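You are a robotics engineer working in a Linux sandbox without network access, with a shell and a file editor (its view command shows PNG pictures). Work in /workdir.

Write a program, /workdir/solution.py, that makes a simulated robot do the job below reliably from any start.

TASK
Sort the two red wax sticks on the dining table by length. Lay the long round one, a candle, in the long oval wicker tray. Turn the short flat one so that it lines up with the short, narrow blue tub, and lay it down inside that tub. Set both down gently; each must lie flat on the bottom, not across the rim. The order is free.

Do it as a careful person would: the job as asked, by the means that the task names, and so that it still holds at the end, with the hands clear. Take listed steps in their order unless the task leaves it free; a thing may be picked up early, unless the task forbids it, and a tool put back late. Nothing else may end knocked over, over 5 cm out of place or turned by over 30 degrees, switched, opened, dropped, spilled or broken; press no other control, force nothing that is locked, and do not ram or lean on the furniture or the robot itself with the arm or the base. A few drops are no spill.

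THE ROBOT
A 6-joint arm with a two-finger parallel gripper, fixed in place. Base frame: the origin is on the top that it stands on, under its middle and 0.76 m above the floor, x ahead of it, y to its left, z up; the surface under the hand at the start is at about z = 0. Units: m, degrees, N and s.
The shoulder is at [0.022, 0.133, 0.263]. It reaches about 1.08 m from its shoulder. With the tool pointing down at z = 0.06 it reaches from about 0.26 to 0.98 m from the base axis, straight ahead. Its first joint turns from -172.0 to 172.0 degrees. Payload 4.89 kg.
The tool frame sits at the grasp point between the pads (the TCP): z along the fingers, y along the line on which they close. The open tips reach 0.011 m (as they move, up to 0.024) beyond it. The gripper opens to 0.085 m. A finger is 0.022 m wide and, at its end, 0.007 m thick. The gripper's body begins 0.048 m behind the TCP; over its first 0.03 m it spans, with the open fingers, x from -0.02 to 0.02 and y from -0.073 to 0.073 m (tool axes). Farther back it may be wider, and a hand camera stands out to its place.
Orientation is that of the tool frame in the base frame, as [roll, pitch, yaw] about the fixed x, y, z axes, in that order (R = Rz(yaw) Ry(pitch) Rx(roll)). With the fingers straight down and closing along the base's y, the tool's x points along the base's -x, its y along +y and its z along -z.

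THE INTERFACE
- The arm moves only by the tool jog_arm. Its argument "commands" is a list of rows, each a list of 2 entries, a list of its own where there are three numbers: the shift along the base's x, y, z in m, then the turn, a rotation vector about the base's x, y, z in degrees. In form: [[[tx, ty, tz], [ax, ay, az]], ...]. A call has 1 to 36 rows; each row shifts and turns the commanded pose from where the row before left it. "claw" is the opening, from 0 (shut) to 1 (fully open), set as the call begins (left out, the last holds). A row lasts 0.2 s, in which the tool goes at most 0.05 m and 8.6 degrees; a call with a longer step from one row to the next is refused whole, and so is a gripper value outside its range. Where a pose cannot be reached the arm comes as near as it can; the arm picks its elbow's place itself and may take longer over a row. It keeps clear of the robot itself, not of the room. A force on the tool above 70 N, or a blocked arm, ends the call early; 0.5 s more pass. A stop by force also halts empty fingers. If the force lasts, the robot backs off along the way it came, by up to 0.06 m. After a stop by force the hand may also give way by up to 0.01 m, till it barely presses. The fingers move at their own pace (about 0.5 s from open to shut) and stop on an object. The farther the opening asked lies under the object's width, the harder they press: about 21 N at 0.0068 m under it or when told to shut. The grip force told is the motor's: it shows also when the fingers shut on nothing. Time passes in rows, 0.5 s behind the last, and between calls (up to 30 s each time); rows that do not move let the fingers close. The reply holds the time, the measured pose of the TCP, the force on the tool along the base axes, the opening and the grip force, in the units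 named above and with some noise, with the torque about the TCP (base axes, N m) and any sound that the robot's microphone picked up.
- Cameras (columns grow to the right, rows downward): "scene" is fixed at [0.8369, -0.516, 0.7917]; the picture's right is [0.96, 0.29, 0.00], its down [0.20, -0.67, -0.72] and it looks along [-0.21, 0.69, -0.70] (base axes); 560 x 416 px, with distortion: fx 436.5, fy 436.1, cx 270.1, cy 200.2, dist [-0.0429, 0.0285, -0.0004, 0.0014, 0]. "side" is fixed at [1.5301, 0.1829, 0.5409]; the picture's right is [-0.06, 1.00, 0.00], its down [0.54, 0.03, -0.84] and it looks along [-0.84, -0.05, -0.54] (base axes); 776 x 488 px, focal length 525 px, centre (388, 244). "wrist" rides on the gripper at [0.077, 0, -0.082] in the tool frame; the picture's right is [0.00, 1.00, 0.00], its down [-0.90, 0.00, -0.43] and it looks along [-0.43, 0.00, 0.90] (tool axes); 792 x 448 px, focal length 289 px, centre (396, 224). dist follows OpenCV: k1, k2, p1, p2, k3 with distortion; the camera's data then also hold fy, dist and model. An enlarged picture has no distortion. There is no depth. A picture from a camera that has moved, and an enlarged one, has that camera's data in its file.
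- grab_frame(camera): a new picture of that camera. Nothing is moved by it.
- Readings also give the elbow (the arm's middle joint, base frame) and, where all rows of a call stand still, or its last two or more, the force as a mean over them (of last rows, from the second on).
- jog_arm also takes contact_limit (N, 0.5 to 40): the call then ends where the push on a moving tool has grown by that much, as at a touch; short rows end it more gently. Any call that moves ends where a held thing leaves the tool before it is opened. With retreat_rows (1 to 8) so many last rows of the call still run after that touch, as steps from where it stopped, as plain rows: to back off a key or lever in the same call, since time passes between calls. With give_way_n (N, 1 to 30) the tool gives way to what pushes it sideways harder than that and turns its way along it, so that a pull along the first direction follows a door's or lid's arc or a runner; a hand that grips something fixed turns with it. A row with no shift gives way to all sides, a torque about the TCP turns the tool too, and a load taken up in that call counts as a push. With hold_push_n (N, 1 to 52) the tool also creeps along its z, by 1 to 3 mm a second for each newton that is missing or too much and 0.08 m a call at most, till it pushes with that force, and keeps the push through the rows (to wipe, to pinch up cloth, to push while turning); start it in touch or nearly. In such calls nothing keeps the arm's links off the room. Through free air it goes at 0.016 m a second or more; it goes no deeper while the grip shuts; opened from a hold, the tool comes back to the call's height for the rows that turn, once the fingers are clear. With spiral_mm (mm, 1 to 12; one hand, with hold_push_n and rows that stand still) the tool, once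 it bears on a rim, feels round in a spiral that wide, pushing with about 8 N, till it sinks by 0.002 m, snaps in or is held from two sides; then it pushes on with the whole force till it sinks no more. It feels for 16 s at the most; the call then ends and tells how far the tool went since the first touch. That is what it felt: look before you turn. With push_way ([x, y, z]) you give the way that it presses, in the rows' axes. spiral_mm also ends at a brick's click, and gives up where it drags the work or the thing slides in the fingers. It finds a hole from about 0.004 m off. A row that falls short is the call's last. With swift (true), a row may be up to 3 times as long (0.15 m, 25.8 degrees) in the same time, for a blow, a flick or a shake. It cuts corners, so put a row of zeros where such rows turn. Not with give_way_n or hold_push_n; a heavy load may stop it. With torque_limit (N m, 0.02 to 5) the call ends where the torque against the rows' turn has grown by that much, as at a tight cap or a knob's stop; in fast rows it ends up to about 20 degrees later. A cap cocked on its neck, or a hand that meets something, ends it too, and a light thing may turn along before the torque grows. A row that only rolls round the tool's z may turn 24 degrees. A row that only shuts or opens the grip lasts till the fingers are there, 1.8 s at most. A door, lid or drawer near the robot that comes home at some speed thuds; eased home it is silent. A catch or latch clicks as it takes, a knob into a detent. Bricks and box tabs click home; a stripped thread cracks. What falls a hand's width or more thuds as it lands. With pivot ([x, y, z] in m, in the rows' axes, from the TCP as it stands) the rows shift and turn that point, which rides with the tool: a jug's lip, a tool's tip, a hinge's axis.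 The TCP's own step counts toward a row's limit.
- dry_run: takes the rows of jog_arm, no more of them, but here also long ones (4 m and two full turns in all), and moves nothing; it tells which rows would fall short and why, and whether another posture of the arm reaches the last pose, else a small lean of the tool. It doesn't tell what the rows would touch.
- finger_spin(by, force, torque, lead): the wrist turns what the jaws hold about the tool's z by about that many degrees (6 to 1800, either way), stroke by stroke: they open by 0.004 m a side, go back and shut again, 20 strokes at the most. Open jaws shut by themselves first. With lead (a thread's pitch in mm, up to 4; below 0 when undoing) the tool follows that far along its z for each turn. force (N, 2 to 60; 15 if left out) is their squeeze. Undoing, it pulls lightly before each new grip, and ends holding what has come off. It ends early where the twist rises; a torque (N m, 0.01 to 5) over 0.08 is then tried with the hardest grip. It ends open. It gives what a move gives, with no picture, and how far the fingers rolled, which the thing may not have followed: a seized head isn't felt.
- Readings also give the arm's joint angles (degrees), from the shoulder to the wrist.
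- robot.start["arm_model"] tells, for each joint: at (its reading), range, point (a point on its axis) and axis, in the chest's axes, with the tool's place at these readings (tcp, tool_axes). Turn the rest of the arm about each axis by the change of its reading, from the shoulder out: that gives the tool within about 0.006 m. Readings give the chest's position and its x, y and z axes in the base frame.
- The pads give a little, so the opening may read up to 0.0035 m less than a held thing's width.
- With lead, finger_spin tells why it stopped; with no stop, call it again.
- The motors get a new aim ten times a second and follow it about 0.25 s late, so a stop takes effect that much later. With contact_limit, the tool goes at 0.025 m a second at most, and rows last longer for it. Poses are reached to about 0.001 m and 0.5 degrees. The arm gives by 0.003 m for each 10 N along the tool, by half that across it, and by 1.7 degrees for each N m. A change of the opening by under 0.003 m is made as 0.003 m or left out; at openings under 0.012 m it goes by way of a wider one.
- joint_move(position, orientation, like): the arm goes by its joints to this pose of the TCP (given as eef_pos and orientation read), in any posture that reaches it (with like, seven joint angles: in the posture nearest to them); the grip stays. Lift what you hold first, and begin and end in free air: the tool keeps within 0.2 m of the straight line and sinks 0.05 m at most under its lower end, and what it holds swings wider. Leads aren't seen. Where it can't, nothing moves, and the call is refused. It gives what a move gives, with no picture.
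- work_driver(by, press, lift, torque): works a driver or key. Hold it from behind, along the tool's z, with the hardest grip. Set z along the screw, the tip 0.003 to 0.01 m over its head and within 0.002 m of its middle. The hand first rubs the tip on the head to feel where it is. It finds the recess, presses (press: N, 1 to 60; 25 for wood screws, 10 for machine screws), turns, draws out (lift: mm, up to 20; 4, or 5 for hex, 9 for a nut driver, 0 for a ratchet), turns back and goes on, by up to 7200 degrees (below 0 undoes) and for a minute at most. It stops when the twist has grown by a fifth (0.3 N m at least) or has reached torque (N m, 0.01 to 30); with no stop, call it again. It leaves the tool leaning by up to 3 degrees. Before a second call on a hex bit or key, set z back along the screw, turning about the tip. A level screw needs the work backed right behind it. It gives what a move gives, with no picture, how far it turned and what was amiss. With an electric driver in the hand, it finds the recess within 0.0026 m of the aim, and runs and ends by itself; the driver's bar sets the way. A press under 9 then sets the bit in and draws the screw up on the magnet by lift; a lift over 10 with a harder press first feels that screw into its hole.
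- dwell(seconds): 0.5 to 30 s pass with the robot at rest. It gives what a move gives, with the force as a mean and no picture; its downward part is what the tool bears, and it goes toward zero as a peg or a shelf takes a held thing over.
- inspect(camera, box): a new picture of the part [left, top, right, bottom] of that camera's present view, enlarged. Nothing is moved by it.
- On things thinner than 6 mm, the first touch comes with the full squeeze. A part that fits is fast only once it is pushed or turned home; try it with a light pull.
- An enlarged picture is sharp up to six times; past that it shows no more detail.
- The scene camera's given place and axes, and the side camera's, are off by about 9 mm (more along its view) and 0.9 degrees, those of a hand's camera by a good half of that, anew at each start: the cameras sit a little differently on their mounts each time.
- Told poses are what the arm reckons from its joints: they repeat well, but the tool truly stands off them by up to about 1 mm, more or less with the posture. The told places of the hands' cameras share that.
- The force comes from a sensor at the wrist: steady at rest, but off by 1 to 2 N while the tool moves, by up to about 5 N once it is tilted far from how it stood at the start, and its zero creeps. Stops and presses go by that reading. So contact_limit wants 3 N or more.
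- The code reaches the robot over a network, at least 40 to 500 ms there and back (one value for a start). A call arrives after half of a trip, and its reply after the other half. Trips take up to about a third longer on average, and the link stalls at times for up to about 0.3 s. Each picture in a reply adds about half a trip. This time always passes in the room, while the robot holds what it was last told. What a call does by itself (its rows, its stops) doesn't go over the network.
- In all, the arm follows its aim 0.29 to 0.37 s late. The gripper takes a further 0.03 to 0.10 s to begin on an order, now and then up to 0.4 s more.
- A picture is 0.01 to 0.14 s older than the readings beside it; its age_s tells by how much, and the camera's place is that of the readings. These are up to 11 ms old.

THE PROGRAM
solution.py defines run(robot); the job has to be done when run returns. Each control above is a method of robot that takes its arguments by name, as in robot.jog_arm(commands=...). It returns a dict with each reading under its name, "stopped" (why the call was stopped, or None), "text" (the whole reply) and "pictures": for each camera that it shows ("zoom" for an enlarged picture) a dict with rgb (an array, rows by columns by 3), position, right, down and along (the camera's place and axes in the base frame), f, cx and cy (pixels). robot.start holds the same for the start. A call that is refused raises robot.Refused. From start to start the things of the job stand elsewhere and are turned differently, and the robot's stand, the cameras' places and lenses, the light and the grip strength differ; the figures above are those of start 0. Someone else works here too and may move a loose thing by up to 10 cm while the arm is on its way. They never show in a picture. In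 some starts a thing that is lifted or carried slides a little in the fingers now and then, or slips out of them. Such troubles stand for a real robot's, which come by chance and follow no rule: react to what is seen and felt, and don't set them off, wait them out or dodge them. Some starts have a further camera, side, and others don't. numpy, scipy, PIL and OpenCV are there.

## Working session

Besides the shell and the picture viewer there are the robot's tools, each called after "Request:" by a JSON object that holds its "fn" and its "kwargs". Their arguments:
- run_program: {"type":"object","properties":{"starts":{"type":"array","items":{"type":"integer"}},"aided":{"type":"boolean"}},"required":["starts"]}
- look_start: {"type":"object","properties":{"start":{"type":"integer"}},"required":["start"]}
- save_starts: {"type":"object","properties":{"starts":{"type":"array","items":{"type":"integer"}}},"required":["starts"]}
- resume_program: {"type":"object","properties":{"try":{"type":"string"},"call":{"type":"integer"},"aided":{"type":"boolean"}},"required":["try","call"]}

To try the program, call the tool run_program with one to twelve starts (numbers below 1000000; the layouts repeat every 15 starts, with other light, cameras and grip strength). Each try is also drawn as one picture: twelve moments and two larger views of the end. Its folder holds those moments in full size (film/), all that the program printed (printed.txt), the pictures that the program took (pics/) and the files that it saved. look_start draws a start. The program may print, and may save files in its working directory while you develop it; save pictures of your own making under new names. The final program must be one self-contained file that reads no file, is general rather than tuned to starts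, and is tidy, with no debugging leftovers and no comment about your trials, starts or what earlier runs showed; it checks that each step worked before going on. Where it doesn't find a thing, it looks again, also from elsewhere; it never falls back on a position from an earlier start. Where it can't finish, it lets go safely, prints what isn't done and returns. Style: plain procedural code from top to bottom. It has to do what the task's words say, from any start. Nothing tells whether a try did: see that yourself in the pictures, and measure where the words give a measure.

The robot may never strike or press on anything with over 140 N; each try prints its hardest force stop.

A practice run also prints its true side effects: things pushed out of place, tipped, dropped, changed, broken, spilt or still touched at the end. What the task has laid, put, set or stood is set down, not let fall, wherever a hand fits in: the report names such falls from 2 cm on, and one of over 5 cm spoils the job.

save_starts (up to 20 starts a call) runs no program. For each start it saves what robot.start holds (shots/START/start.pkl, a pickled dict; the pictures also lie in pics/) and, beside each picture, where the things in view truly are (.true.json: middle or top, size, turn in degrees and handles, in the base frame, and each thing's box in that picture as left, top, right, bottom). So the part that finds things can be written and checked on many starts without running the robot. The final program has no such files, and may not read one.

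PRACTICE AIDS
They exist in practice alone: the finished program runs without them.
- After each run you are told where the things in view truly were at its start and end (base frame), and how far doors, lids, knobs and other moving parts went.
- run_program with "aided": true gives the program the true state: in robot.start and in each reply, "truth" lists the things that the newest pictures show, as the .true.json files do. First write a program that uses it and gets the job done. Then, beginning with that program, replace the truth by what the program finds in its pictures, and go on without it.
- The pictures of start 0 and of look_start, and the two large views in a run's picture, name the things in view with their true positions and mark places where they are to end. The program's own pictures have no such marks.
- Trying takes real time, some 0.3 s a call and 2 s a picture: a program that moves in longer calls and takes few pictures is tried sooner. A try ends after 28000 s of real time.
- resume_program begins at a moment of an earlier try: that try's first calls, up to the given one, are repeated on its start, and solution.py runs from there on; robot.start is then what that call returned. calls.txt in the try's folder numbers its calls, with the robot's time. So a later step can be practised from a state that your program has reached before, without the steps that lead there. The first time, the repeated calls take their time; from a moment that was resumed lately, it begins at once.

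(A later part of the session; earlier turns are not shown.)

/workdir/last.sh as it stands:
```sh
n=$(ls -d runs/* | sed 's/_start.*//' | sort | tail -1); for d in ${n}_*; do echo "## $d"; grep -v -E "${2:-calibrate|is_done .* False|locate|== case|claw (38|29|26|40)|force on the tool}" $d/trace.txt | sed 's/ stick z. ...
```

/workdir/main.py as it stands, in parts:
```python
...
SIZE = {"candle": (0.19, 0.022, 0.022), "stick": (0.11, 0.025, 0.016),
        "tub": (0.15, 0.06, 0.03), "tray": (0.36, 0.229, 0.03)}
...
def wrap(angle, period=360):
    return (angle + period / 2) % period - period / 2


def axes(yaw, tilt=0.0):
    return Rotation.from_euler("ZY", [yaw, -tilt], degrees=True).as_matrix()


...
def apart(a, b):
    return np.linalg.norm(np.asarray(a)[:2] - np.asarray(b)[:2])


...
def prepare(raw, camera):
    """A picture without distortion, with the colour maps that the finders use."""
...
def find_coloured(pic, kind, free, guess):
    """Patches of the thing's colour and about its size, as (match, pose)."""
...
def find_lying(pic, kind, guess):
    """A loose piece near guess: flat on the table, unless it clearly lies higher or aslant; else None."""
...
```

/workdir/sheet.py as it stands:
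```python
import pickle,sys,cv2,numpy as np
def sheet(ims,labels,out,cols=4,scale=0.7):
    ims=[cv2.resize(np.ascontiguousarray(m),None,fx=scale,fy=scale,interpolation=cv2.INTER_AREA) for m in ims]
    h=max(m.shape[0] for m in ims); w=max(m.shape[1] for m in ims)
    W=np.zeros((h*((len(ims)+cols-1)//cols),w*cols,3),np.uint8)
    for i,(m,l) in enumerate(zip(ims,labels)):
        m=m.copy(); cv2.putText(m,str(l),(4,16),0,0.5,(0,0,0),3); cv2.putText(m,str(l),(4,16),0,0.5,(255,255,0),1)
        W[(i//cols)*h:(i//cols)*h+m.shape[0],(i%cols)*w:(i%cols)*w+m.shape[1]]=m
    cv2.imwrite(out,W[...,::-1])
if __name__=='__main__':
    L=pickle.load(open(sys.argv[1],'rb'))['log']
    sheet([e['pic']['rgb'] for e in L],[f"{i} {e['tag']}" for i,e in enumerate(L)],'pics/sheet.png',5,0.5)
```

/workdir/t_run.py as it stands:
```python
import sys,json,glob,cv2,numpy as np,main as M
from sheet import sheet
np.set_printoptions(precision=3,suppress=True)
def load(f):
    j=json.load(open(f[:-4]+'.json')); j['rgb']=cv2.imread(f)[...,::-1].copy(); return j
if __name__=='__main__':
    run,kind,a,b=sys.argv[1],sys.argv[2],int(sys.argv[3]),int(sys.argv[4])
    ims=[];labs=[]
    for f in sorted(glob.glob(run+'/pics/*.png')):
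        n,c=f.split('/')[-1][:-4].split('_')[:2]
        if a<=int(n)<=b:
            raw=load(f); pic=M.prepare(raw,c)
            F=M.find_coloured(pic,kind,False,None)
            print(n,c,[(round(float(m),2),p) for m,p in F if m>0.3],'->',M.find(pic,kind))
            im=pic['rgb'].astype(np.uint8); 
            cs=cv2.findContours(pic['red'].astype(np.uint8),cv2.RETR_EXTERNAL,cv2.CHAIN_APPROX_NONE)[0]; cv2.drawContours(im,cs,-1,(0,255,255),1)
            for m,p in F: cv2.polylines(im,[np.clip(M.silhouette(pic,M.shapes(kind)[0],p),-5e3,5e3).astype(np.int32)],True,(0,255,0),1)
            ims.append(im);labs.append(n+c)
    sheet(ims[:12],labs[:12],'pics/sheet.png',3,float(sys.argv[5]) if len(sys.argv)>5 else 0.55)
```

Request:
{"fn": "run_program", "kwargs": {"starts": [117,118,119,120,121,122,123,124,125,126,127,128]}}

```text
start 117: the program ran to its end; ended at 131 s after 101 calls; force stops 0; side effects: none; picture: runs/033_start117/film.png
truly, at the start (base frame, m): candle middle [0.338, -0.088, 0.011], turned -87.0 degrees; wicker tray top [0.885, 0.042, 0.008], turned 88.0 degrees; bottle wax stick middle [0.595, 0.363, 0.008], turned -14.0 degrees; laundry tablet tub top [0.643, 0.154, 0.004], turned 107.0 degrees; slice of bread middle [0.5, 0.201, 0.007]; laundry tablet tub middle [0.643, 0.154, 0.015], turned 107.0 degrees; slice of bread middle [0.35, 0.201, 0.007]; croissant middle [0.2, 0.2, 0.027], turned -160.0 degrees
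truly, at the end (base frame, m): candle middle [0.885, 0.043, 0.019], turned 178.0 degrees; wicker tray top [0.885, 0.042, 0.008], turned 88.0 degrees; bottle wax stick middle [0.644, 0.153, 0.012], turned -73.0 degrees; laundry tablet tub top [0.643, 0.154, 0.004], turned 107.0 degrees; laundry tablet tub middle [0.643, 0.154, 0.015], turned 107.0 degrees; slice of bread middle [0.5, 0.201, 0.007]; wicker tray middle [0.885, 0.042, 0.014], turned 88.0 degrees; slice of bread middle [0.35, 0.201, 0.007]; wine glass middle [0.7, 0.48, 0.068], turned 180.0 degrees
The candle lies in the tray.
The stick lies in the tub.

start 118: the program ran to its end; ended at 115 s after 94 calls; force stops 0; side effects: none; picture: runs/033_start118/film.png
truly, at the start (base frame, m): candle middle [0.324, -0.098, 0.011], turned 14.0 degrees; wicker tray top [0.942, 0.003, 0.008], turned 16.0 degrees; bottle wax stick middle [0.495, 0.31, 0.008], turned 92.0 degrees; laundry tablet tub top [0.666, -0.091, 0.004], turned 120.0 degrees; laundry tablet tub middle [0.666, -0.091, 0.015], turned 120.0 degrees; slice of bread middle [0.5, 0.151, 0.007]
truly, at the end (base frame, m): candle middle [0.928, 0.005, 0.019], turned 105.0 degrees; wicker tray top [0.942, 0.003, 0.008], turned 16.0 degrees; bottle wax stick middle [0.666, -0.091, 0.012], turned 120.0 degrees; laundry tablet tub top [0.666, -0.092, 0.004], turned 120.0 degrees; laundry tablet tub middle [0.666, -0.092, 0.015], turned 120.0 degrees; wicker tray middle [0.942, 0.003, 0.014], turned 16.0 degrees; slice of bread middle [0.5, 0.151, 0.007]
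The candle lies in the tray.
The stick lies in the tub.

start 119: the program ran to its end; ended at 119 s after 85 calls; force stops 0; side effects: none; picture: runs/033_start119/film.png
truly, at the start (base frame, m): candle middle [0.464, -0.094, 0.011], turned -83.0 degrees; wicker tray top [0.998, -0.091, 0.008], turned -176.0 degrees; bottle wax stick middle [0.576, 0.351, 0.008], turned -22.0 degrees; laundry tablet tub top [0.724, -0.078, 0.004], turned 11.0 degrees; slice of bread middle [0.55, 0.151, 0.007]; slice of bread middle [0.4, 0.151, 0.007]; laundry tablet tub middle [0.724, -0.078, 0.015], turned 11.0 degrees; croissant middle [0.25, 0.15, 0.027], turned -160.0 degrees
truly, at the end (base frame, m): candle middle [0.998, -0.09, 0.019], turned -89.0 degrees; wicker tray top [0.998, -0.091, 0.008], turned -176.0 degrees; bottle wax stick middle [0.724, -0.079, 0.012], turned 11.0 degrees; laundry tablet tub top [0.724, -0.079, 0.004], turned 11.0 degrees; laundry tablet tub middle [0.724, -0.079, 0.015], turned 11.0 degrees; wicker tray middle [0.998, -0.091, 0.014], turned -176.0 degrees; slice of bread middle [0.55, 0.151, 0.007]
The candle lies in the tray.
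The stick lies in the tub.

start 120: the program ran to its end; ended at 128 s after 108 calls; force stops 0; side effects: none; picture: runs/033_start120/film.png
truly, at the start (base frame, m): candle middle [0.492, 0.03, 0.011], turned -167.0 degrees; wicker tray top [0.995, 0.051, 0.008], turned -153.0 degrees; bottle wax stick middle [0.459, 0.369, 0.008], turned -9.0 degrees; laundry tablet tub top [0.686, -0.023, 0.004], turned 164.0 degrees; laundry tablet tub middle [0.686, -0.023, 0.015], turned 164.0 degrees
truly, at the end (base frame, m): candle middle [1.0, 0.045, 0.019], turned -64.0 degrees; wicker tray top [0.995, 0.051, 0.008], turned -153.0 degrees; bottle wax stick middle [0.687, -0.023, 0.012], turned -16.0 degrees; laundry tablet tub top [0.686, -0.023, 0.004], turned 164.0 degrees; laundry tablet tub middle [0.686, -0.023, 0.015], turned 164.0 degrees; wicker tray middle [0.995, 0.051, 0.014], turned -153.0 degrees; slice of bread middle [0.5, 0.201, 0.007]
The candle lies in the tray.
The stick lies in the tub.

start 121: the program ran to its end; ended at 136 s after 118 calls; force stops 0; side effects: none; picture: runs/033_start121/film.png
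truly, at the start (base frame, m): candle middle [0.455, -0.06, 0.011], turned -74.0 degrees; wicker tray top [0.92, -0.002, 0.008], turned -84.0 degrees; bottle wax stick middle [0.465, 0.328, 0.008], turned -78.0 degrees; laundry tablet tub top [0.652, 0.03, 0.004], turned -15.0 degrees; wine glass middle [0.7, 0.43, 0.068], turned 180.0 degrees; soup spoon middle [0.64, 0.621, 0.005], turned 180.0 degrees; dinner napkin middle [0.18, 0.63, 0.002], its own corners [[0.257, 0.706, 0.001], [0.251, 0.707, 0.002], [0.252, 0.701, 0.003], [0.254, 0.7, 0.004]], 26% lying open; slice of bread middle [0.35, 0.151, 0.007]; slice of bread middle [0.5, 0.151, 0.007]; croissant middle [0.2, 0.15, 0.027], turned -160.0 degrees; table fork middle [0.06, 0.62, 0.003], turned 180.0 degrees
truly, at the end (base frame, m): candle middle [0.92, -0.003, 0.019], turned -173.0 degrees; wicker tray top [0.92, -0.002, 0.008], turned -84.0 degrees; bottle wax stick middle [0.651, 0.03, 0.012], turned -15.0 degrees; laundry tablet tub top [0.653, 0.03, 0.004], turned -15.0 degrees; laundry tablet tub middle [0.653, 0.03, 0.015], turned -15.0 degrees; slice of bread middle [0.5, 0.151, 0.007]; wicker tray middle [0.92, -0.002, 0.014], turned -84.0 degrees; slice of bread middle [0.35, 0.151, 0.007]
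The candle lies in the tray.
The stick lies in the tub.

start 122: the program ran to its end; ended at 260 s after 149 calls; force stops 0; side effects: none; picture: runs/033_start122/film.png
truly, at the start (base frame, m): candle middle [0.362, -0.034, 0.011], turned 59.0 degrees; wicker tray top [0.9, 0.05, 0.008], turned -90.0 degrees; bottle wax stick middle [0.611, 0.398, 0.008], turned -156.0 degrees; laundry tablet tub top [0.708, 0.027, 0.004], turned -133.0 degrees; slice of bread middle [0.4, 0.151, 0.007]; croissant middle [0.25, 0.15, 0.027], turned -160.0 degrees; slice of bread middle [0.55, 0.151, 0.007]; laundry tablet tub middle [0.708, 0.027, 0.015], turned -133.0 degrees
truly, at the end (base frame, m): candle middle [0.899, 0.049, 0.019], turned -179.0 degrees; wicker tray top [0.9, 0.05, 0.008], turned -90.0 degrees; bottle wax stick middle [0.705, 0.026, 0.012], turned -133.0 degrees; laundry tablet tub top [0.709, 0.026, 0.004], turned -133.0 degrees; laundry tablet tub middle [0.709, 0.026, 0.015], turned -133.0 degrees; wicker tray middle [0.9, 0.05, 0.014], turned -90.0 degrees; slice of bread middle [0.55, 0.151, 0.007]; slice of bread middle [0.4, 0.151, 0.007]; wine glass middle [0.75, 0.43, 0.068], turned 180.0 degrees; water carafe middle [1.103, 0.27, 0.095], turned 180.0 degrees
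The candle lies in the tray.
The stick lies in the tub.

start 123: the program ran to its end; ended at 254 s after 164 calls; force stops 0; side effects: none; picture: runs/033_start123/film.png
truly, at the start (base frame, m): candle middle [0.279, 0.013, 0.011], turned -110.0 degrees; wicker tray top [1.053, 0.033, 0.008], turned -171.0 degrees; bottle wax stick middle [0.702, 0.309, 0.008], turned 55.0 degrees; laundry tablet tub top [0.7, -0.062, 0.004], turned -82.0 degrees; laundry tablet tub middle [0.7, -0.062, 0.015], turned -82.0 degrees
truly, at the end (base frame, m): candle middle [1.05, 0.033, 0.019], turned 100.0 degrees; wicker tray top [1.053, 0.033, 0.008], turned -171.0 degrees; bottle wax stick middle [0.7, -0.061, 0.012], turned -82.0 degrees; laundry tablet tub top [0.7, -0.062, 0.004], turned -82.0 degrees; laundry tablet tub middle [0.7, -0.062, 0.015], turned -82.0 degrees; slice of bread middle [0.55, 0.151, 0.007]
The candle lies in the tray.
The stick lies in the tub.

start 124: the program ran to its end; ended at 123 s after 97 calls; force stops 0; side effects: none; picture: runs/033_start124/film.png
truly, at the start (base frame, m): candle middle [0.329, -0.114, 0.011], turned 149.0 degrees; wicker tray top [1.055, -0.018, 0.008], turned -157.0 degrees; bottle wax stick middle [0.585, 0.334, 0.008], turned 106.0 degrees; laundry tablet tub top [0.736, -0.077, 0.004], turned 139.0 degrees; slice of bread middle [0.4, 0.151, 0.007]; slice of bread middle [0.55, 0.151, 0.007]; laundry tablet tub middle [0.736, -0.077, 0.015], turned 139.0 degrees; croissant middle [0.25, 0.15, 0.027], turned -160.0 degrees
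truly, at the end (base frame, m): candle middle [1.052, -0.016, 0.019], turned -67.0 degrees; wicker tray top [1.055, -0.018, 0.008], turned -157.0 degrees; bottle wax stick middle [0.735, -0.076, 0.012], turned 140.0 degrees; laundry tablet tub top [0.736, -0.077, 0.004], turned 140.0 degrees; laundry tablet tub middle [0.736, -0.077, 0.015], turned 140.0 degrees; wicker tray middle [1.055, -0.018, 0.014], turned -157.0 degrees; slice of bread middle [0.55, 0.151, 0.007]
The candle lies in the tray.
The stick lies in the tub.

start 125: the program ran to its end; ended at 156 s after 95 calls; force stops 0; side effects: none; picture: runs/033_start125/film.png
truly, at the start (base frame, m): candle middle [0.136, -0.27, 0.011], turned 156.0 degrees; wicker tray top [0.694, -0.629, 0.008], turned -57.0 degrees; bottle wax stick middle [0.602, -0.139, 0.008], turned 124.0 degrees; laundry tablet tub top [0.506, -0.404, 0.004], turned 29.0 degrees
truly, at the end (base frame, m): candle middle [0.681, -0.618, 0.019], turned -150.0 degrees; wicker tray top [0.694, -0.629, 0.008], turned -57.0 degrees; bottle wax stick middle [0.504, -0.403, 0.012], turned -152.0 degrees; laundry tablet tub top [0.506, -0.404, 0.004], turned 29.0 degrees; laundry tablet tub middle [0.506, -0.404, 0.015], turned 29.0 degrees; slice of bread middle [0.46, -0.247, 0.007]; wicker tray middle [0.694, -0.629, 0.014], turned -57.0 degrees; wine glass middle [0.799, -0.191, 0.068], turned 135.0 degrees; slice of bread middle [0.354, -0.141, 0.007]
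The candle lies in the tray.
The stick lies in the tub.

start 126: the program ran to its end; ended at 176 s after 120 calls; force stops 0; side effects: none; picture: runs/033_start126/film.png
truly, at the start (base frame, m): candle middle [0.315, 0.045, 0.011], turned 125.0 degrees; wicker tray top [1.055, 0.046, 0.008], turned 81.0 degrees; bottle wax stick middle [0.626, 0.391, 0.008], turned 71.0 degrees; laundry tablet tub top [0.722, -0.1, 0.004], turned -10.0 degrees; slice of bread middle [0.4, 0.201, 0.007]; croissant middle [0.25, 0.2, 0.027], turned -160.0 degrees; slice of bread middle [0.55, 0.201, 0.007]
truly, at the end (base frame, m): candle middle [1.024, 0.047, 0.019], turned -10.0 degrees; wicker tray top [1.055, 0.046, 0.008], turned 81.0 degrees; bottle wax stick middle [0.721, -0.1, 0.012], turned -9.0 degrees; laundry tablet tub top [0.723, -0.1, 0.004], turned -9.0 degrees; laundry tablet tub middle [0.723, -0.1, 0.015], turned -9.0 degrees; wicker tray middle [1.055, 0.046, 0.014], turned 81.0 degrees; slice of bread middle [0.55, 0.201, 0.007]
The candle lies in the tray.
The stick lies in the tub.

start 127: the program ran to its end; ended at 220 s after 134 calls; force stops 0; side effects: none; picture: runs/033_start127/film.png
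truly, at the start (base frame, m): candle middle [0.519, -0.056, 0.011], turned -106.0 degrees; wicker tray top [0.972, -0.05, 0.008], turned 178.0 degrees; bottle wax stick middle [0.466, 0.35, 0.008], turned -167.0 degrees; laundry tablet tub top [0.687, -0.099, 0.004], turned -83.0 degrees
truly, at the end (base frame, m): candle middle [0.972, -0.05, 0.019], turned 88.0 degrees; wicker tray top [0.972, -0.05, 0.008], turned 178.0 degrees; bottle wax stick middle [0.687, -0.099, 0.012], turned 97.0 degrees; laundry tablet tub top [0.687, -0.099, 0.004], turned -83.0 degrees; laundry tablet tub middle [0.687, -0.099, 0.015], turned -83.0 degrees; wicker tray middle [0.972, -0.05, 0.014], turned 178.0 degrees; slice of bread middle [0.502, 0.155, 0.007]
The candle lies in the tray.
The stick lies in the tub.

start 128: the program ran to its end; ended at 228 s after 141 calls; force stops 0; side effects: none; picture: runs/033_start128/film.png
truly, at the start (base frame, m): candle middle [0.399, -0.115, 0.011], turned -150.0 degrees; wicker tray top [1.038, 0.068, 0.008], turned -4.0 degrees; bottle wax stick middle [0.564, 0.319, 0.008], turned 108.0 degrees; laundry tablet tub top [0.796, -0.081, 0.004], turned -99.0 degrees; slice of bread middle [0.55, 0.151, 0.007]; slice of bread middle [0.4, 0.151, 0.007]; laundry tablet tub middle [0.796, -0.081, 0.015], turned -99.0 degrees; croissant middle [0.25, 0.15, 0.027], turned -160.0 degrees
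truly, at the end (base frame, m): candle middle [1.019, 0.063, 0.019], turned -94.0 degrees; wicker tray top [1.038, 0.068, 0.008], turned -4.0 degrees; bottle wax stick middle [0.796, -0.081, 0.012], turned 82.0 degrees; laundry tablet tub top [0.795, -0.081, 0.004], turned -99.0 degrees; laundry tablet tub middle [0.795, -0.081, 0.015], turned -99.0 degrees; wicker tray middle [1.038, 0.068, 0.014], turned -4.0 degrees; slice of bread middle [0.55, 0.151, 0.007]
The candle lies in the tray.
The stick lies in the tub.
```

View /workdir/runs/033_start127/film.png

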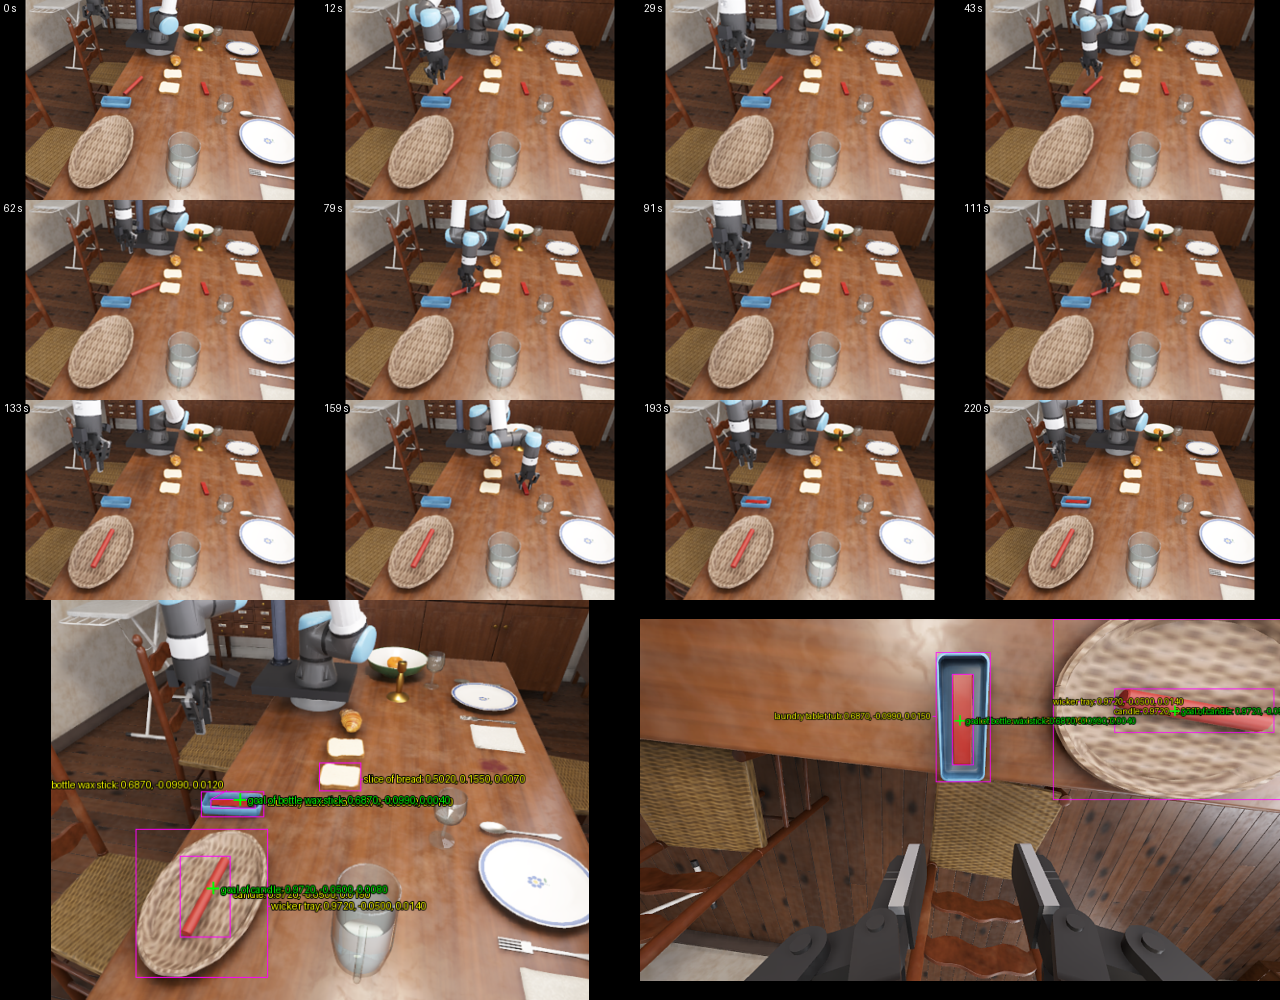

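```bash
cd /workdir && cat > picks.py <<'EOF'
import sys,glob,json,numpy as np
for d in sorted(glob.glob(sys.argv[1])):
    o=[]
    for f in sorted(glob.glob(d+'/pics/*_wrist.json')):
        j=json.load(open(f)); p=np.array(j['position'])
        al,dn=np.array(j['along']),np.array(j['down'])
        z=0.9*al-0.43*dn; x=-0.43*al-0.9*dn
        t=p-0.077*x+0.082*z
        if t[2]<0.045: o.append(f"({t[0]:.2f},{t[1]:.2f})")
    print(d[5:],len(o),' '.join(o) if len(o)>2 else '')
EOF
python3 picks.py 'runs/033*'
```

```text
033_start117 2 
033_start118 2 
033_start119 2 
033_start120 3 (0.49,0.03) (0.44,-0.03) (0.46,0.37)
033_start121 2 
033_start122 5 (0.36,-0.03) (0.42,-0.00) (0.47,-0.02) (0.48,-0.01) (0.61,0.40)
033_start123 5 (0.29,0.01) (0.31,-0.05) (0.35,-0.05) (0.70,0.31) (0.70,0.17)
033_start124 2 
033_start125 2 
033_start126 3 (0.32,0.05) (0.25,0.05) (0.63,0.39)
033_start127 4 (0.52,-0.06) (0.54,0.03) (0.54,0.03) (0.47,0.35)
033_start128 4 (0.40,-0.11) (0.44,-0.06) (0.56,0.32) (0.70,0.09)
```

Request:
{"fn": "run_program", "kwargs": {"starts": [129,130,131,132,133,134,135,136,137,138,139,140]}}

```text
start 129: the program ran to its end; ended at 214 s after 185 calls; force stops 0; side effects: none; picture: runs/034_start129/film.png
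truly, at the start (base frame, m): candle middle [0.323, -0.12, 0.011], turned -96.0 degrees; wicker tray top [0.9, 0.05, 0.008], turned -90.0 degrees; bottle wax stick middle [0.639, 0.277, 0.008], turned 1.0 degrees; laundry tablet tub top [0.694, -0.131, 0.004], turned -22.0 degrees; slice of bread middle [0.4, 0.151, 0.007]; slice of bread middle [0.55, 0.151, 0.007]; laundry tablet tub middle [0.694, -0.131, 0.015], turned -22.0 degrees; croissant middle [0.25, 0.15, 0.027], turned -160.0 degrees
truly, at the end (base frame, m): candle middle [0.901, 0.056, 0.019], turned 179.0 degrees; wicker tray top [0.9, 0.05, 0.008], turned -90.0 degrees; bottle wax stick middle [0.694, -0.131, 0.012], turned -22.0 degrees; laundry tablet tub top [0.695, -0.131, 0.004], turned -22.0 degrees; laundry tablet tub middle [0.695, -0.131, 0.015], turned -22.0 degrees; wicker tray middle [0.9, 0.05, 0.014], turned -90.0 degrees; slice of bread middle [0.55, 0.151, 0.007]
The candle lies in the tray.
The stick lies in the tub.

start 130: the program ran to its end; ended at 109 s after 86 calls; force stops 0; side effects: none; picture: runs/034_start130/film.png
truly, at the start (base frame, m): candle middle [0.492, -0.047, 0.011], turned -128.0 degrees; wicker tray top [0.897, -0.043, 0.008], turned -81.0 degrees; bottle wax stick middle [0.65, 0.219, 0.008], turned -62.0 degrees; laundry tablet tub top [0.65, -0.069, 0.004], turned -92.0 degrees; wine glass middle [0.7, 0.43, 0.068], turned 180.0 degrees; slice of bread middle [0.5, 0.151, 0.007]; soup spoon middle [0.64, 0.621, 0.005], turned 180.0 degrees; slice of bread middle [0.35, 0.151, 0.007]; dinner plate middle [0.8, 0.62, 0.013], turned 180.0 degrees
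truly, at the end (base frame, m): candle middle [0.894, -0.041, 0.019], turned -168.0 degrees; wicker tray top [0.897, -0.043, 0.008], turned -81.0 degrees; bottle wax stick middle [0.65, -0.069, 0.012], turned -92.0 degrees; laundry tablet tub top [0.65, -0.069, 0.004], turned -92.0 degrees; laundry tablet tub middle [0.65, -0.069, 0.015], turned -92.0 degrees; wicker tray middle [0.897, -0.043, 0.014], turned -81.0 degrees; slice of bread middle [0.5, 0.151, 0.007]
The candle lies in the tray.
The stick lies in the tub.

start 131: the program ran to its end; ended at 187 s after 147 calls; force stops 0; side effects: none; picture: runs/034_start131/film.png
truly, at the start (base frame, m): candle middle [0.47, -0.008, 0.011], turned -90.0 degrees; wicker tray top [0.969, -0.05, 0.008], turned 85.0 degrees; bottle wax stick middle [0.608, 0.327, 0.008], turned -78.0 degrees; laundry tablet tub top [0.628, -0.126, 0.004], turned 174.0 degrees; slice of bread middle [0.5, 0.151, 0.007]; laundry tablet tub middle [0.628, -0.126, 0.015], turned 174.0 degrees; slice of bread middle [0.35, 0.151, 0.007]; wine glass middle [0.7, 0.43, 0.068], turned 180.0 degrees
truly, at the end (base frame, m): candle middle [0.945, -0.049, 0.019], turned 176.0 degrees; wicker tray top [0.969, -0.05, 0.008], turned 85.0 degrees; bottle wax stick middle [0.625, -0.126, 0.012], turned -7.0 degrees; laundry tablet tub top [0.628, -0.126, 0.004], turned 174.0 degrees; laundry tablet tub middle [0.628, -0.126, 0.015], turned 174.0 degrees; wicker tray middle [0.969, -0.05, 0.014], turned 85.0 degrees; slice of bread middle [0.5, 0.151, 0.007]
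The candle lies in the tray.
The stick lies in the tub.

start 132: the program ran to its end; ended at 134 s after 109 calls; force stops 0; side effects: none; picture: runs/034_start132/film.png
truly, at the start (base frame, m): candle middle [0.338, -0.088, 0.011], turned -87.0 degrees; wicker tray top [0.885, 0.042, 0.008], turned 88.0 degrees; bottle wax stick middle [0.595, 0.363, 0.008], turned -14.0 degrees; laundry tablet tub top [0.643, 0.154, 0.004], turned 107.0 degrees; slice of bread middle [0.5, 0.201, 0.007]; slice of bread middle [0.35, 0.201, 0.007]; laundry tablet tub middle [0.643, 0.154, 0.015], turned 107.0 degrees; croissant middle [0.2, 0.2, 0.027], turned -160.0 degrees
truly, at the end (base frame, m): candle middle [0.883, 0.045, 0.019], turned -4.0 degrees; wicker tray top [0.885, 0.042, 0.008], turned 88.0 degrees; bottle wax stick middle [0.645, 0.155, 0.012], turned -73.0 degrees; laundry tablet tub top [0.643, 0.154, 0.004], turned 107.0 degrees; laundry tablet tub middle [0.643, 0.154, 0.015], turned 107.0 degrees; slice of bread middle [0.5, 0.201, 0.007]; wicker tray middle [0.885, 0.042, 0.014], turned 88.0 degrees; slice of bread middle [0.35, 0.201, 0.007]; wine glass middle [0.7, 0.48, 0.068], turned 180.0 degrees
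The candle lies in the tray.
The stick lies in the tub.

start 133: the program ran to its end; ended at 141 s after 117 calls; force stops 0; side effects: none; picture: runs/034_start133/film.png
truly, at the start (base frame, m): candle middle [0.324, -0.098, 0.011], turned 14.0 degrees; wicker tray top [0.942, 0.003, 0.008], turned 16.0 degrees; bottle wax stick middle [0.495, 0.31, 0.008], turned 92.0 degrees; laundry tablet tub top [0.666, -0.091, 0.004], turned 120.0 degrees; laundry tablet tub middle [0.666, -0.091, 0.015], turned 120.0 degrees; slice of bread middle [0.5, 0.151, 0.007]; slice of bread middle [0.35, 0.151, 0.007]
truly, at the end (base frame, m): candle middle [0.92, 0.009, 0.019], turned 106.0 degrees; wicker tray top [0.942, 0.003, 0.008], turned 16.0 degrees; bottle wax stick middle [0.665, -0.09, 0.012], turned 120.0 degrees; laundry tablet tub top [0.666, -0.091, 0.004], turned 120.0 degrees; laundry tablet tub middle [0.666, -0.091, 0.015], turned 120.0 degrees; wicker tray middle [0.942, 0.003, 0.014], turned 16.0 degrees; slice of bread middle [0.5, 0.151, 0.007]
The candle lies in the tray.
The stick lies in the tub.

start 134: the program ran to its end; ended at 152 s after 106 calls; force stops 0; side effects: none; picture: runs/034_start134/film.png
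truly, at the start (base frame, m): candle middle [0.464, -0.093, 0.011], turned -83.0 degrees; wicker tray top [0.998, -0.091, 0.008], turned -176.0 degrees; bottle wax stick middle [0.576, 0.351, 0.008], turned -22.0 degrees; laundry tablet tub top [0.724, -0.078, 0.004], turned 11.0 degrees; laundry tablet tub middle [0.724, -0.078, 0.015], turned 11.0 degrees
truly, at the end (base frame, m): candle middle [1.0, -0.095, 0.019], turned -84.0 degrees; wicker tray top [0.998, -0.091, 0.008], turned -176.0 degrees; bottle wax stick middle [0.723, -0.078, 0.012], turned 11.0 degrees; laundry tablet tub top [0.724, -0.078, 0.004], turned 11.0 degrees; laundry tablet tub middle [0.724, -0.078, 0.015], turned 11.0 degrees; wicker tray middle [0.998, -0.091, 0.014], turned -176.0 degrees; slice of bread middle [0.55, 0.151, 0.007]
The candle lies in the tray.
The stick lies in the tub.

start 135: the program ran to its end; ended at 167 s after 127 calls; force stops 0; side effects: none; picture: runs/034_start135/film.png
truly, at the start (base frame, m): candle middle [0.492, 0.03, 0.011], turned -167.0 degrees; wicker tray top [0.995, 0.051, 0.008], turned -153.0 degrees; bottle wax stick middle [0.459, 0.369, 0.008], turned -9.0 degrees; laundry tablet tub top [0.686, -0.023, 0.004], turned 164.0 degrees; laundry tablet tub middle [0.686, -0.023, 0.015], turned 164.0 degrees
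truly, at the end (base frame, m): candle middle [0.992, 0.048, 0.019], turned 118.0 degrees; wicker tray top [0.995, 0.051, 0.008], turned -153.0 degrees; bottle wax stick middle [0.686, -0.023, 0.012], turned -16.0 degrees; laundry tablet tub top [0.687, -0.024, 0.004], turned 164.0 degrees; laundry tablet tub middle [0.687, -0.024, 0.015], turned 164.0 degrees; wicker tray middle [0.995, 0.051, 0.014], turned -153.0 degrees; slice of bread middle [0.5, 0.201, 0.007]
The candle lies in the tray.
The stick lies in the tub.

start 136: the program ran to its end; ended at 148 s after 116 calls; force stops 0; side effects: none; picture: runs/034_start136/film.png
truly, at the start (base frame, m): candle middle [0.455, -0.06, 0.011], turned -74.0 degrees; wicker tray top [0.92, -0.002, 0.008], turned -84.0 degrees; bottle wax stick middle [0.465, 0.328, 0.008], turned -78.0 degrees; laundry tablet tub top [0.652, 0.03, 0.004], turned -15.0 degrees
truly, at the end (base frame, m): candle middle [0.915, -0.003, 0.019], turned -173.0 degrees; wicker tray top [0.92, -0.002, 0.008], turned -84.0 degrees; bottle wax stick middle [0.651, 0.029, 0.012], turned -15.0 degrees; laundry tablet tub top [0.652, 0.03, 0.004], turned -15.0 degrees; laundry tablet tub middle [0.652, 0.03, 0.015], turned -15.0 degrees; slice of bread middle [0.5, 0.151, 0.007]; wicker tray middle [0.92, -0.002, 0.014], turned -84.0 degrees; slice of bread middle [0.35, 0.151, 0.007]
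The candle lies in the tray.
The stick lies in the tub.

start 137: the program ran to its end; ended at 181 s after 132 calls; force stops 0; side effects: none; picture: runs/034_start137/film.png
truly, at the start (base frame, m): candle middle [0.362, -0.034, 0.011], turned 59.0 degrees; wicker tray top [0.9, 0.05, 0.008], turned -90.0 degrees; bottle wax stick middle [0.611, 0.398, 0.008], turned -156.0 degrees; laundry tablet tub top [0.708, 0.027, 0.004], turned -133.0 degrees; laundry tablet tub middle [0.708, 0.027, 0.015], turned -133.0 degrees; slice of bread middle [0.55, 0.151, 0.007]
truly, at the end (base frame, m): candle middle [0.901, 0.051, 0.019], turned 178.0 degrees; wicker tray top [0.9, 0.05, 0.008], turned -90.0 degrees; bottle wax stick middle [0.708, 0.028, 0.012], turned -133.0 degrees; laundry tablet tub top [0.708, 0.027, 0.004], turned -133.0 degrees; laundry tablet tub middle [0.708, 0.027, 0.015], turned -133.0 degrees; wicker tray middle [0.9, 0.05, 0.014], turned -90.0 degrees; slice of bread middle [0.55, 0.151, 0.007]; slice of bread middle [0.4, 0.151, 0.007]; wine glass middle [0.75, 0.43, 0.068], turned 180.0 degrees; water carafe middle [1.103, 0.27, 0.095], turned 180.0 degrees
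The candle lies in the tray.
The stick lies in the tub.

start 138: the program ran to its end; ended at 174 s after 117 calls; force stops 0; side effects: none; picture: runs/034_start138/film.png
truly, at the start (base frame, m): candle middle [0.279, 0.013, 0.011], turned -110.0 degrees; wicker tray top [1.053, 0.033, 0.008], turned -171.0 degrees; bottle wax stick middle [0.702, 0.309, 0.008], turned 55.0 degrees; laundry tablet tub top [0.7, -0.062, 0.004], turned -82.0 degrees; slice of bread middle [0.55, 0.151, 0.007]; slice of bread middle [0.4, 0.151, 0.007]; laundry tablet tub middle [0.7, -0.062, 0.015], turned -82.0 degrees; croissant middle [0.25, 0.15, 0.027], turned -160.0 degrees
truly, at the end (base frame, m): candle middle [1.052, 0.03, 0.019], turned 99.0 degrees; wicker tray top [1.053, 0.033, 0.008], turned -170.0 degrees; bottle wax stick middle [0.7, -0.062, 0.012], turned -82.0 degrees; laundry tablet tub top [0.7, -0.062, 0.004], turned -82.0 degrees; laundry tablet tub middle [0.7, -0.062, 0.015], turned -82.0 degrees; slice of bread middle [0.55, 0.151, 0.007]; wicker tray middle [1.053, 0.033, 0.014], turned -170.0 degrees
The candle lies in the tray.
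The stick lies in the tub.

start 139: the program ran to its end; ended at 143 s after 120 calls; force stops 0; side effects: none; picture: runs/034_start139/film.png
truly, at the start (base frame, m): candle middle [0.329, -0.114, 0.011], turned 149.0 degrees; wicker tray top [1.055, -0.018, 0.008], turned -157.0 degrees; bottle wax stick middle [0.585, 0.334, 0.008], turned 106.0 degrees; laundry tablet tub top [0.736, -0.077, 0.004], turned 139.0 degrees; laundry tablet tub middle [0.736, -0.077, 0.015], turned 139.0 degrees
truly, at the end (base frame, m): candle middle [1.055, -0.022, 0.019], turned -66.0 degrees; wicker tray top [1.055, -0.018, 0.008], turned -157.0 degrees; bottle wax stick middle [0.735, -0.076, 0.012], turned 140.0 degrees; laundry tablet tub top [0.736, -0.077, 0.004], turned 140.0 degrees; laundry tablet tub middle [0.736, -0.077, 0.015], turned 140.0 degrees; wicker tray middle [1.055, -0.018, 0.014], turned -157.0 degrees; slice of bread middle [0.55, 0.151, 0.007]
The candle lies in the tray.
The stick lies in the tub.

start 140: the program ran to its end; ended at 182 s after 146 calls; force stops 0; side effects: none; picture: runs/034_start140/film.png
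truly, at the start (base frame, m): candle middle [0.136, -0.27, 0.011], turned 156.0 degrees; wicker tray top [0.694, -0.629, 0.008], turned -57.0 degrees; bottle wax stick middle [0.602, -0.139, 0.008], turned 124.0 degrees; laundry tablet tub top [0.506, -0.404, 0.004], turned 29.0 degrees; slice of bread middle [0.354, -0.141, 0.007]; slice of bread middle [0.46, -0.247, 0.007]; croissant middle [0.247, -0.035, 0.027], turned 155.0 degrees; laundry tablet tub middle [0.506, -0.404, 0.015], turned 29.0 degrees; wine glass middle [0.799, -0.191, 0.068], turned 135.0 degrees
truly, at the end (base frame, m): candle middle [0.695, -0.629, 0.019], turned -150.0 degrees; wicker tray top [0.694, -0.629, 0.008], turned -57.0 degrees; bottle wax stick middle [0.505, -0.404, 0.012], turned -151.0 degrees; laundry tablet tub top [0.506, -0.404, 0.004], turned 29.0 degrees; laundry tablet tub middle [0.506, -0.404, 0.015], turned 29.0 degrees; slice of bread middle [0.46, -0.247, 0.007]; wicker tray middle [0.694, -0.629, 0.014], turned -57.0 degrees; wine glass middle [0.799, -0.191, 0.068], turned 135.0 degrees; slice of bread middle [0.354, -0.141, 0.007]
The candle lies in the tray.
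The stick lies in the tub.
```

```bash
cd /workdir && python3 picks.py 'runs/034*'
```

```text
034_start129 7 (0.33,-0.12) (0.64,0.28) (0.64,0.28) (0.64,0.28) (0.64,0.28) (0.64,0.28) (0.64,0.27)
034_start130 2 
034_start131 3 (0.47,-0.01) (0.61,0.33) (0.63,0.45)
034_start132 2 
034_start133 2 
034_start134 3 (0.46,-0.09) (0.58,0.35) (0.59,0.41)
034_start135 4 (0.49,0.03) (0.49,0.03) (0.48,0.03) (0.46,0.37)
034_start136 3 (0.45,-0.06) (0.47,0.33) (0.47,0.33)
034_start137 4 (0.36,-0.03) (0.40,-0.04) (0.61,0.40) (0.62,0.34)
034_start138 3 (0.29,0.01) (0.70,0.31) (0.70,0.19)
034_start139 3 (0.33,-0.11) (0.59,0.33) (0.65,0.14)
034_start140 4 (0.14,-0.27) (0.19,-0.25) (0.60,-0.14) (0.60,-0.15)
```

```bash
cd /workdir && cat > t_low.py <<'EOF'
from t_run import *
d,kind=sys.argv[1],sys.argv[2]
calls=[l.split() for l in open(d+'/calls.txt')]
F=sorted(glob.glob(d+'/pics/*_wrist.png')); ims=[];labs=[]; prev=None
for f in F:
    j=json.load(open(f[:-4]+'.json')); p=np.array(j['position'])
    al,dn=np.array(j['along']),np.array(j['down']); z=0.9*al-0.43*dn; x=-0.43*al-0.9*dn; t=p-0.077*x+0.082*z
    if t[2]<0.045 and M.apart(t,[float(sys.argv[3]),float(sys.argv[4])])<0.03:
        g=np.array([*t[:2],M.SIZE[kind][2]/2,np.degrees(np.arctan2(-x[1],-x[0])),0])
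        p0=M.prepare(load(prev),'wrist'); a=M.find_lying(p0,kind,g)
        pic=M.prepare(load(f),'wrist'); s=M.find_coloured(pic,kind,False,a)
        print(f[-13:-10],'tcp',t,'hover',a,'low',[(round(float(m),2),((q[:3]-a[:3])@M.axes(a[3]))[:2].round(4),round(float(M.wrap(q[3]-a[3],180)),1)) for m,q in s])
        im=pic['rgb'].astype(np.uint8); cv2.drawContours(im,cv2.findContours(pic['red'].astype(np.uint8),cv2.RETR_EXTERNAL,cv2.CHAIN_APPROX_NONE)[0],-1,(0,255,255),1)
        ims.append(im[:330,200:600]);labs.append(f[-13:-10])
    prev=f
sheet(ims,labs,'pics/sheet.png',3,0.8)
EOF
python3 t_low.py runs/034_start135 candle 0.49 0.03 | sed 's/array//g'; python3 t_low.py runs/034_start136 stick 0.47 0.33| sed 's/array//g'; python3 t_low.py runs/034_start129 stick 0.64 0.28| sed 's/array//g'; sed -n '62,100p' runs/034_start129/calls.txt | tr '\n' '|'
```

```text
033 tcp [0.491 0.027 0.026] hover [  0.489   0.027   0.011 103.236  -0.   ] low [(0.96, ([0.002, 0.001]), 0.0), (0.96, ([-0.005,  0.001]), 0.0)]
057 tcp [0.491 0.03  0.027] hover [  0.489   0.03    0.011 104.081  -0.   ] low [(0.97, ([-0.005,  0.001]), 0.0), (0.97, ([-0.005,  0.001]), 0.0)]
081 tcp [0.483 0.029 0.027] hover [  0.481   0.028   0.011 105.827  -0.001] low [(0.96, ([0.002, 0.001]), -0.0), (0.96, ([-0.003,  0.001]), 0.0)]
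073 tcp [0.466 0.328 0.027] hover [  0.465   0.325   0.008 102.54    0.   ] low [(0.99, ([ 0.   , -0.001]), 0.1), (0.99, ([ 0.   , -0.001]), 0.1)]
097 tcp [0.466 0.328 0.027] hover [  0.466   0.325   0.008 102.102   0.003] low [(0.98, ([ 0.   , -0.001]), -0.1), (0.98, ([ 0.   , -0.001]), -0.1)]
066 tcp [0.641 0.277 0.027] hover [ 0.641  0.276  0.008  1.068 -0.   ] low [(0.94, ([ 0.001, -0.   ]), -0.1), (0.94, ([ 0.001, -0.   ]), -0.1)]
089 tcp [0.64  0.276 0.027] hover [  0.64    0.274   0.008 179.009  -0.003] low [(0.94, ([-0.,  0.]), -0.1), (0.94, ([-0.,  0.]), -0.1)]
113 tcp [0.64  0.276 0.027] hover [  0.641   0.274   0.008 179.016  -0.004] low [(0.94, ([-0.001,  0.   ]), 0.1), (0.94, ([-0.001,  0.   ]), 0.1)]
135 tcp [0.639 0.275 0.027] hover [0.64  0.274 0.008 0.511 0.004] low [(0.93, ([ 0.001, -0.   ]), -0.0), (0.93, ([ 0.001, -0.   ]), -0.0)]
158 tcp [0.64  0.275 0.028] hover [0.64  0.274 0.008 0.803 0.002] low [(0.93, ([ 0.001, -0.001]), 0.0), (0.93, ([ 0.001, -0.001]), 0.0)]
180 tcp [0.64  0.274 0.028] hover [ 0.64   0.273  0.008 -0.097  0.001] low [(0.94, ([ 0.001, -0.   ]), 0.1), (0.94, ([ 0.001, -0.   ]), 0.1)]
62 82.0 s jog_arm|63 82.0 s grab_frame|64 82.2 s grab_frame|65 82.3 s dry_run|66 85.5 s jog_arm|67 85.5 s grab_frame|68 85.7 s dry_run|69 87.2 s jog_arm|70 87.3 s grab_frame|71 87.5 s dry_run|72 87.6 s dry_run|73 90.3 s jog_arm|74 90.4 s grab_frame|75 91.7 s jog_arm|76 94.2 s jog_arm|77 94.4 s grab_frame|78 96.3 s jog_arm|79 97.4 s jog_arm|80 99.5 s jog_arm|81 99.6 s dry_run|82 103.7 s jog_arm|83 103.8 s grab_frame|84 103.9 s grab_frame|85 104.1 s dry_run|86 107.6 s jog_arm|87 107.7 s grab_frame|88 107.8 s dry_run|89 108.9 s jog_arm|90 109.0 s grab_frame|91 109.4 s dry_run|92 109.5 s dry_run|93 112.2 s jog_arm|94 112.3 s grab_frame|95 113.6 s jog_arm|96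 116.1 s jog_arm|97 116.2 s grab_frame|98 117.4 s jog_arm|99 118.6 s jog_arm|100 120.7 s jog_arm|
```

View /workdir/pics/sheet.png

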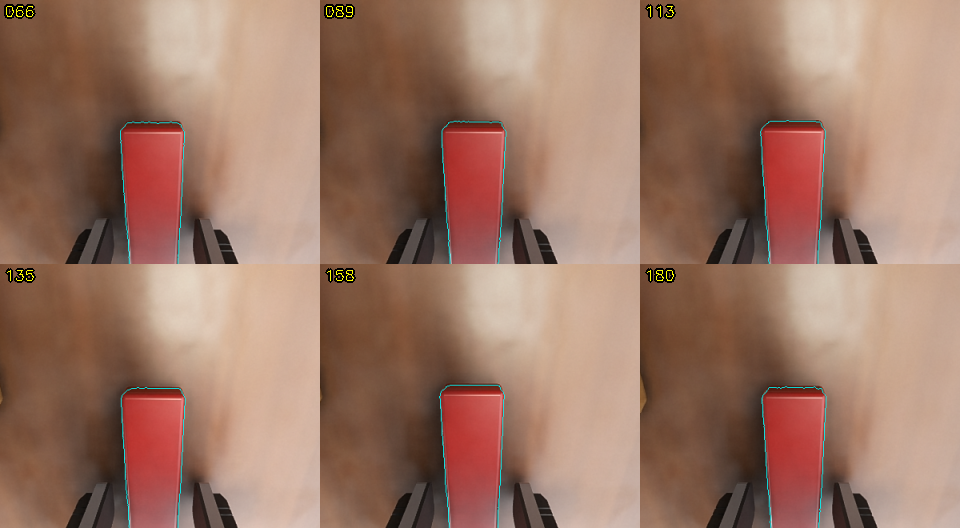

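```bash
cd /workdir && cat main.py wrapdev.py > solution.py
```

```text
(no output)
```

Request:
{"fn": "resume_program", "kwargs": {"try": "034_start129", "call": 52, "aided": true}}

```text
start 129: the program ran to its end; ended at 262 s after 176 calls; force stops 0; side effects: none; picture: runs/035_start129/film.png
truly, at the start (base frame, m): candle middle [0.323, -0.12, 0.011], turned -96.0 degrees; wicker tray top [0.9, 0.05, 0.008], turned -90.0 degrees; bottle wax stick middle [0.639, 0.277, 0.008], turned 1.0 degrees; laundry tablet tub top [0.694, -0.131, 0.004], turned -22.0 degrees; slice of bread middle [0.4, 0.151, 0.007]; slice of bread middle [0.55, 0.151, 0.007]; laundry tablet tub middle [0.694, -0.131, 0.015], turned -22.0 degrees; croissant middle [0.25, 0.15, 0.027], turned -160.0 degrees
truly, at the end (base frame, m): candle middle [0.901, 0.056, 0.019], turned 179.0 degrees; wicker tray top [0.9, 0.05, 0.008], turned -90.0 degrees; bottle wax stick middle [0.694, -0.131, 0.012], turned -22.0 degrees; laundry tablet tub top [0.694, -0.131, 0.004], turned -22.0 degrees; laundry tablet tub middle [0.694, -0.131, 0.015], turned -22.0 degrees; wicker tray middle [0.9, 0.05, 0.014], turned -90.0 degrees; slice of bread middle [0.55, 0.151, 0.007]
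The candle lies in the tray.
The stick lies in the tub.
```

```bash
cd /workdir && sh last.sh 170 'calibrate|is_done .* False|locate|claw (38|29|26|40)|plan_move'; cp main.py solution.py;  sed -n '46,62p' runs/034_start129/calls.txt | tr '\n' '|'
```

```text
## runs/035_start129
91 is_done candle True true [901 56 19 269 13]
122     claw 0.0 -> 24.8 42.0 z 0.0276
122 pick_up stick [641 277 8 1 -0] true [639 277 8 1 0]
124     stop stopped in row 6: the held thing left the too [0.6455, 0.2414, 0.0689] [-0.4, 0.3, 0.3]
124 bring_in stick False true [639 276 8 0 0] tub [694 -131 15 -22 0]
144     claw 0.0 -> 24.8 41.7 z 0.0286
144 pick_up stick [641 276 8 0 -0] true [639 276 8 0 0]
145     stop stopped in row 4: the held thing left the too [0.6409, 0.2762, 0.0702] [-0.2, 0.0, -0.6]
145 bring_in stick False true [639 276 8 0 0] tub [694 -131 15 -22 0]
165     claw 0.0 -> 24.8 41.7 z 0.028
165 pick_up stick [641 275 8 0 -0] true [640 275 8 0 1]
166     stop stopped in row 5: the held thing left the too [0.6409, 0.2749, 0.0697] [0.0, 0.2, -0.6]
166 bring_in stick False true [639 276 8 2 0] tub [694 -131 15 -22 0]
185     claw 0.0 -> 24.8 42.2 z 0.0283
185 pick_up stick [641 276 8 2 -0] true [639 276 8 2 0]
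187     stop stopped in row 5: the held thing left the too [0.6413, 0.2707, 0.0698] [-0.4, -0.5, -0.3]
187 bring_in stick False true [639 276 8 2 0] tub [694 -131 15 -22 0]
207     claw 0.0 -> 24.8 41.6 z 0.0278
207 pick_up stick [641 275 8 2 -0] true [639 275 8 2 0]
209     stop stopped in row 5: the held thing left the too [0.6417, 0.2647, 0.0692] [-0.1, 0.3, -0.3]
209 bring_in stick False true [639 276 8 2 0] tub [694 -131 15 -22 0]
228     claw 0.0 -> 24.8 41.3 z 0.0284
228 pick_up stick [640 275 8 2 -0] true [640 275 8 2 0]
237     stop stopped in row 14: the force on the tool chan [0.694, -0.1308, 0.0349] [-0.4, -0.2, 0.5]
237 bring_in stick True true [693 -130 12 -22 0] tub [694 -131 15 -22 0]
246 let_go_in_tub stick None true [694 -131 12 -22 0] tub [694 -131 15 -22 0]
252 is_done stick True true [694 -131 12 -22 0]
255 is_done candle True true [901 56 19 269 13]
260 is_done stick True true [694 -131 12 -22 0]
46 64.3 s jog_arm|47 64.3 s grab_frame|48 64.5 s dry_run|49 65.7 s jog_arm|50 65.7 s grab_frame|51 66.0 s dry_run|52 66.1 s dry_run|53 68.6 s jog_arm|54 68.7 s grab_frame|55 70.0 s jog_arm|56 72.5 s jog_arm|57 72.5 s grab_frame|58 74.4 s jog_arm|59 76.3 s jog_arm|60 78.2 s jog_arm|61 78.2 s dry_run|62 82.0 s jog_arm|
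```

```bash
cd /workdir && md5sum solution.py main.py
```

```text
c08a025cf99240c6430f9f07445acd66  solution.py
c08a025cf99240c6430f9f07445acd66  main.py
```

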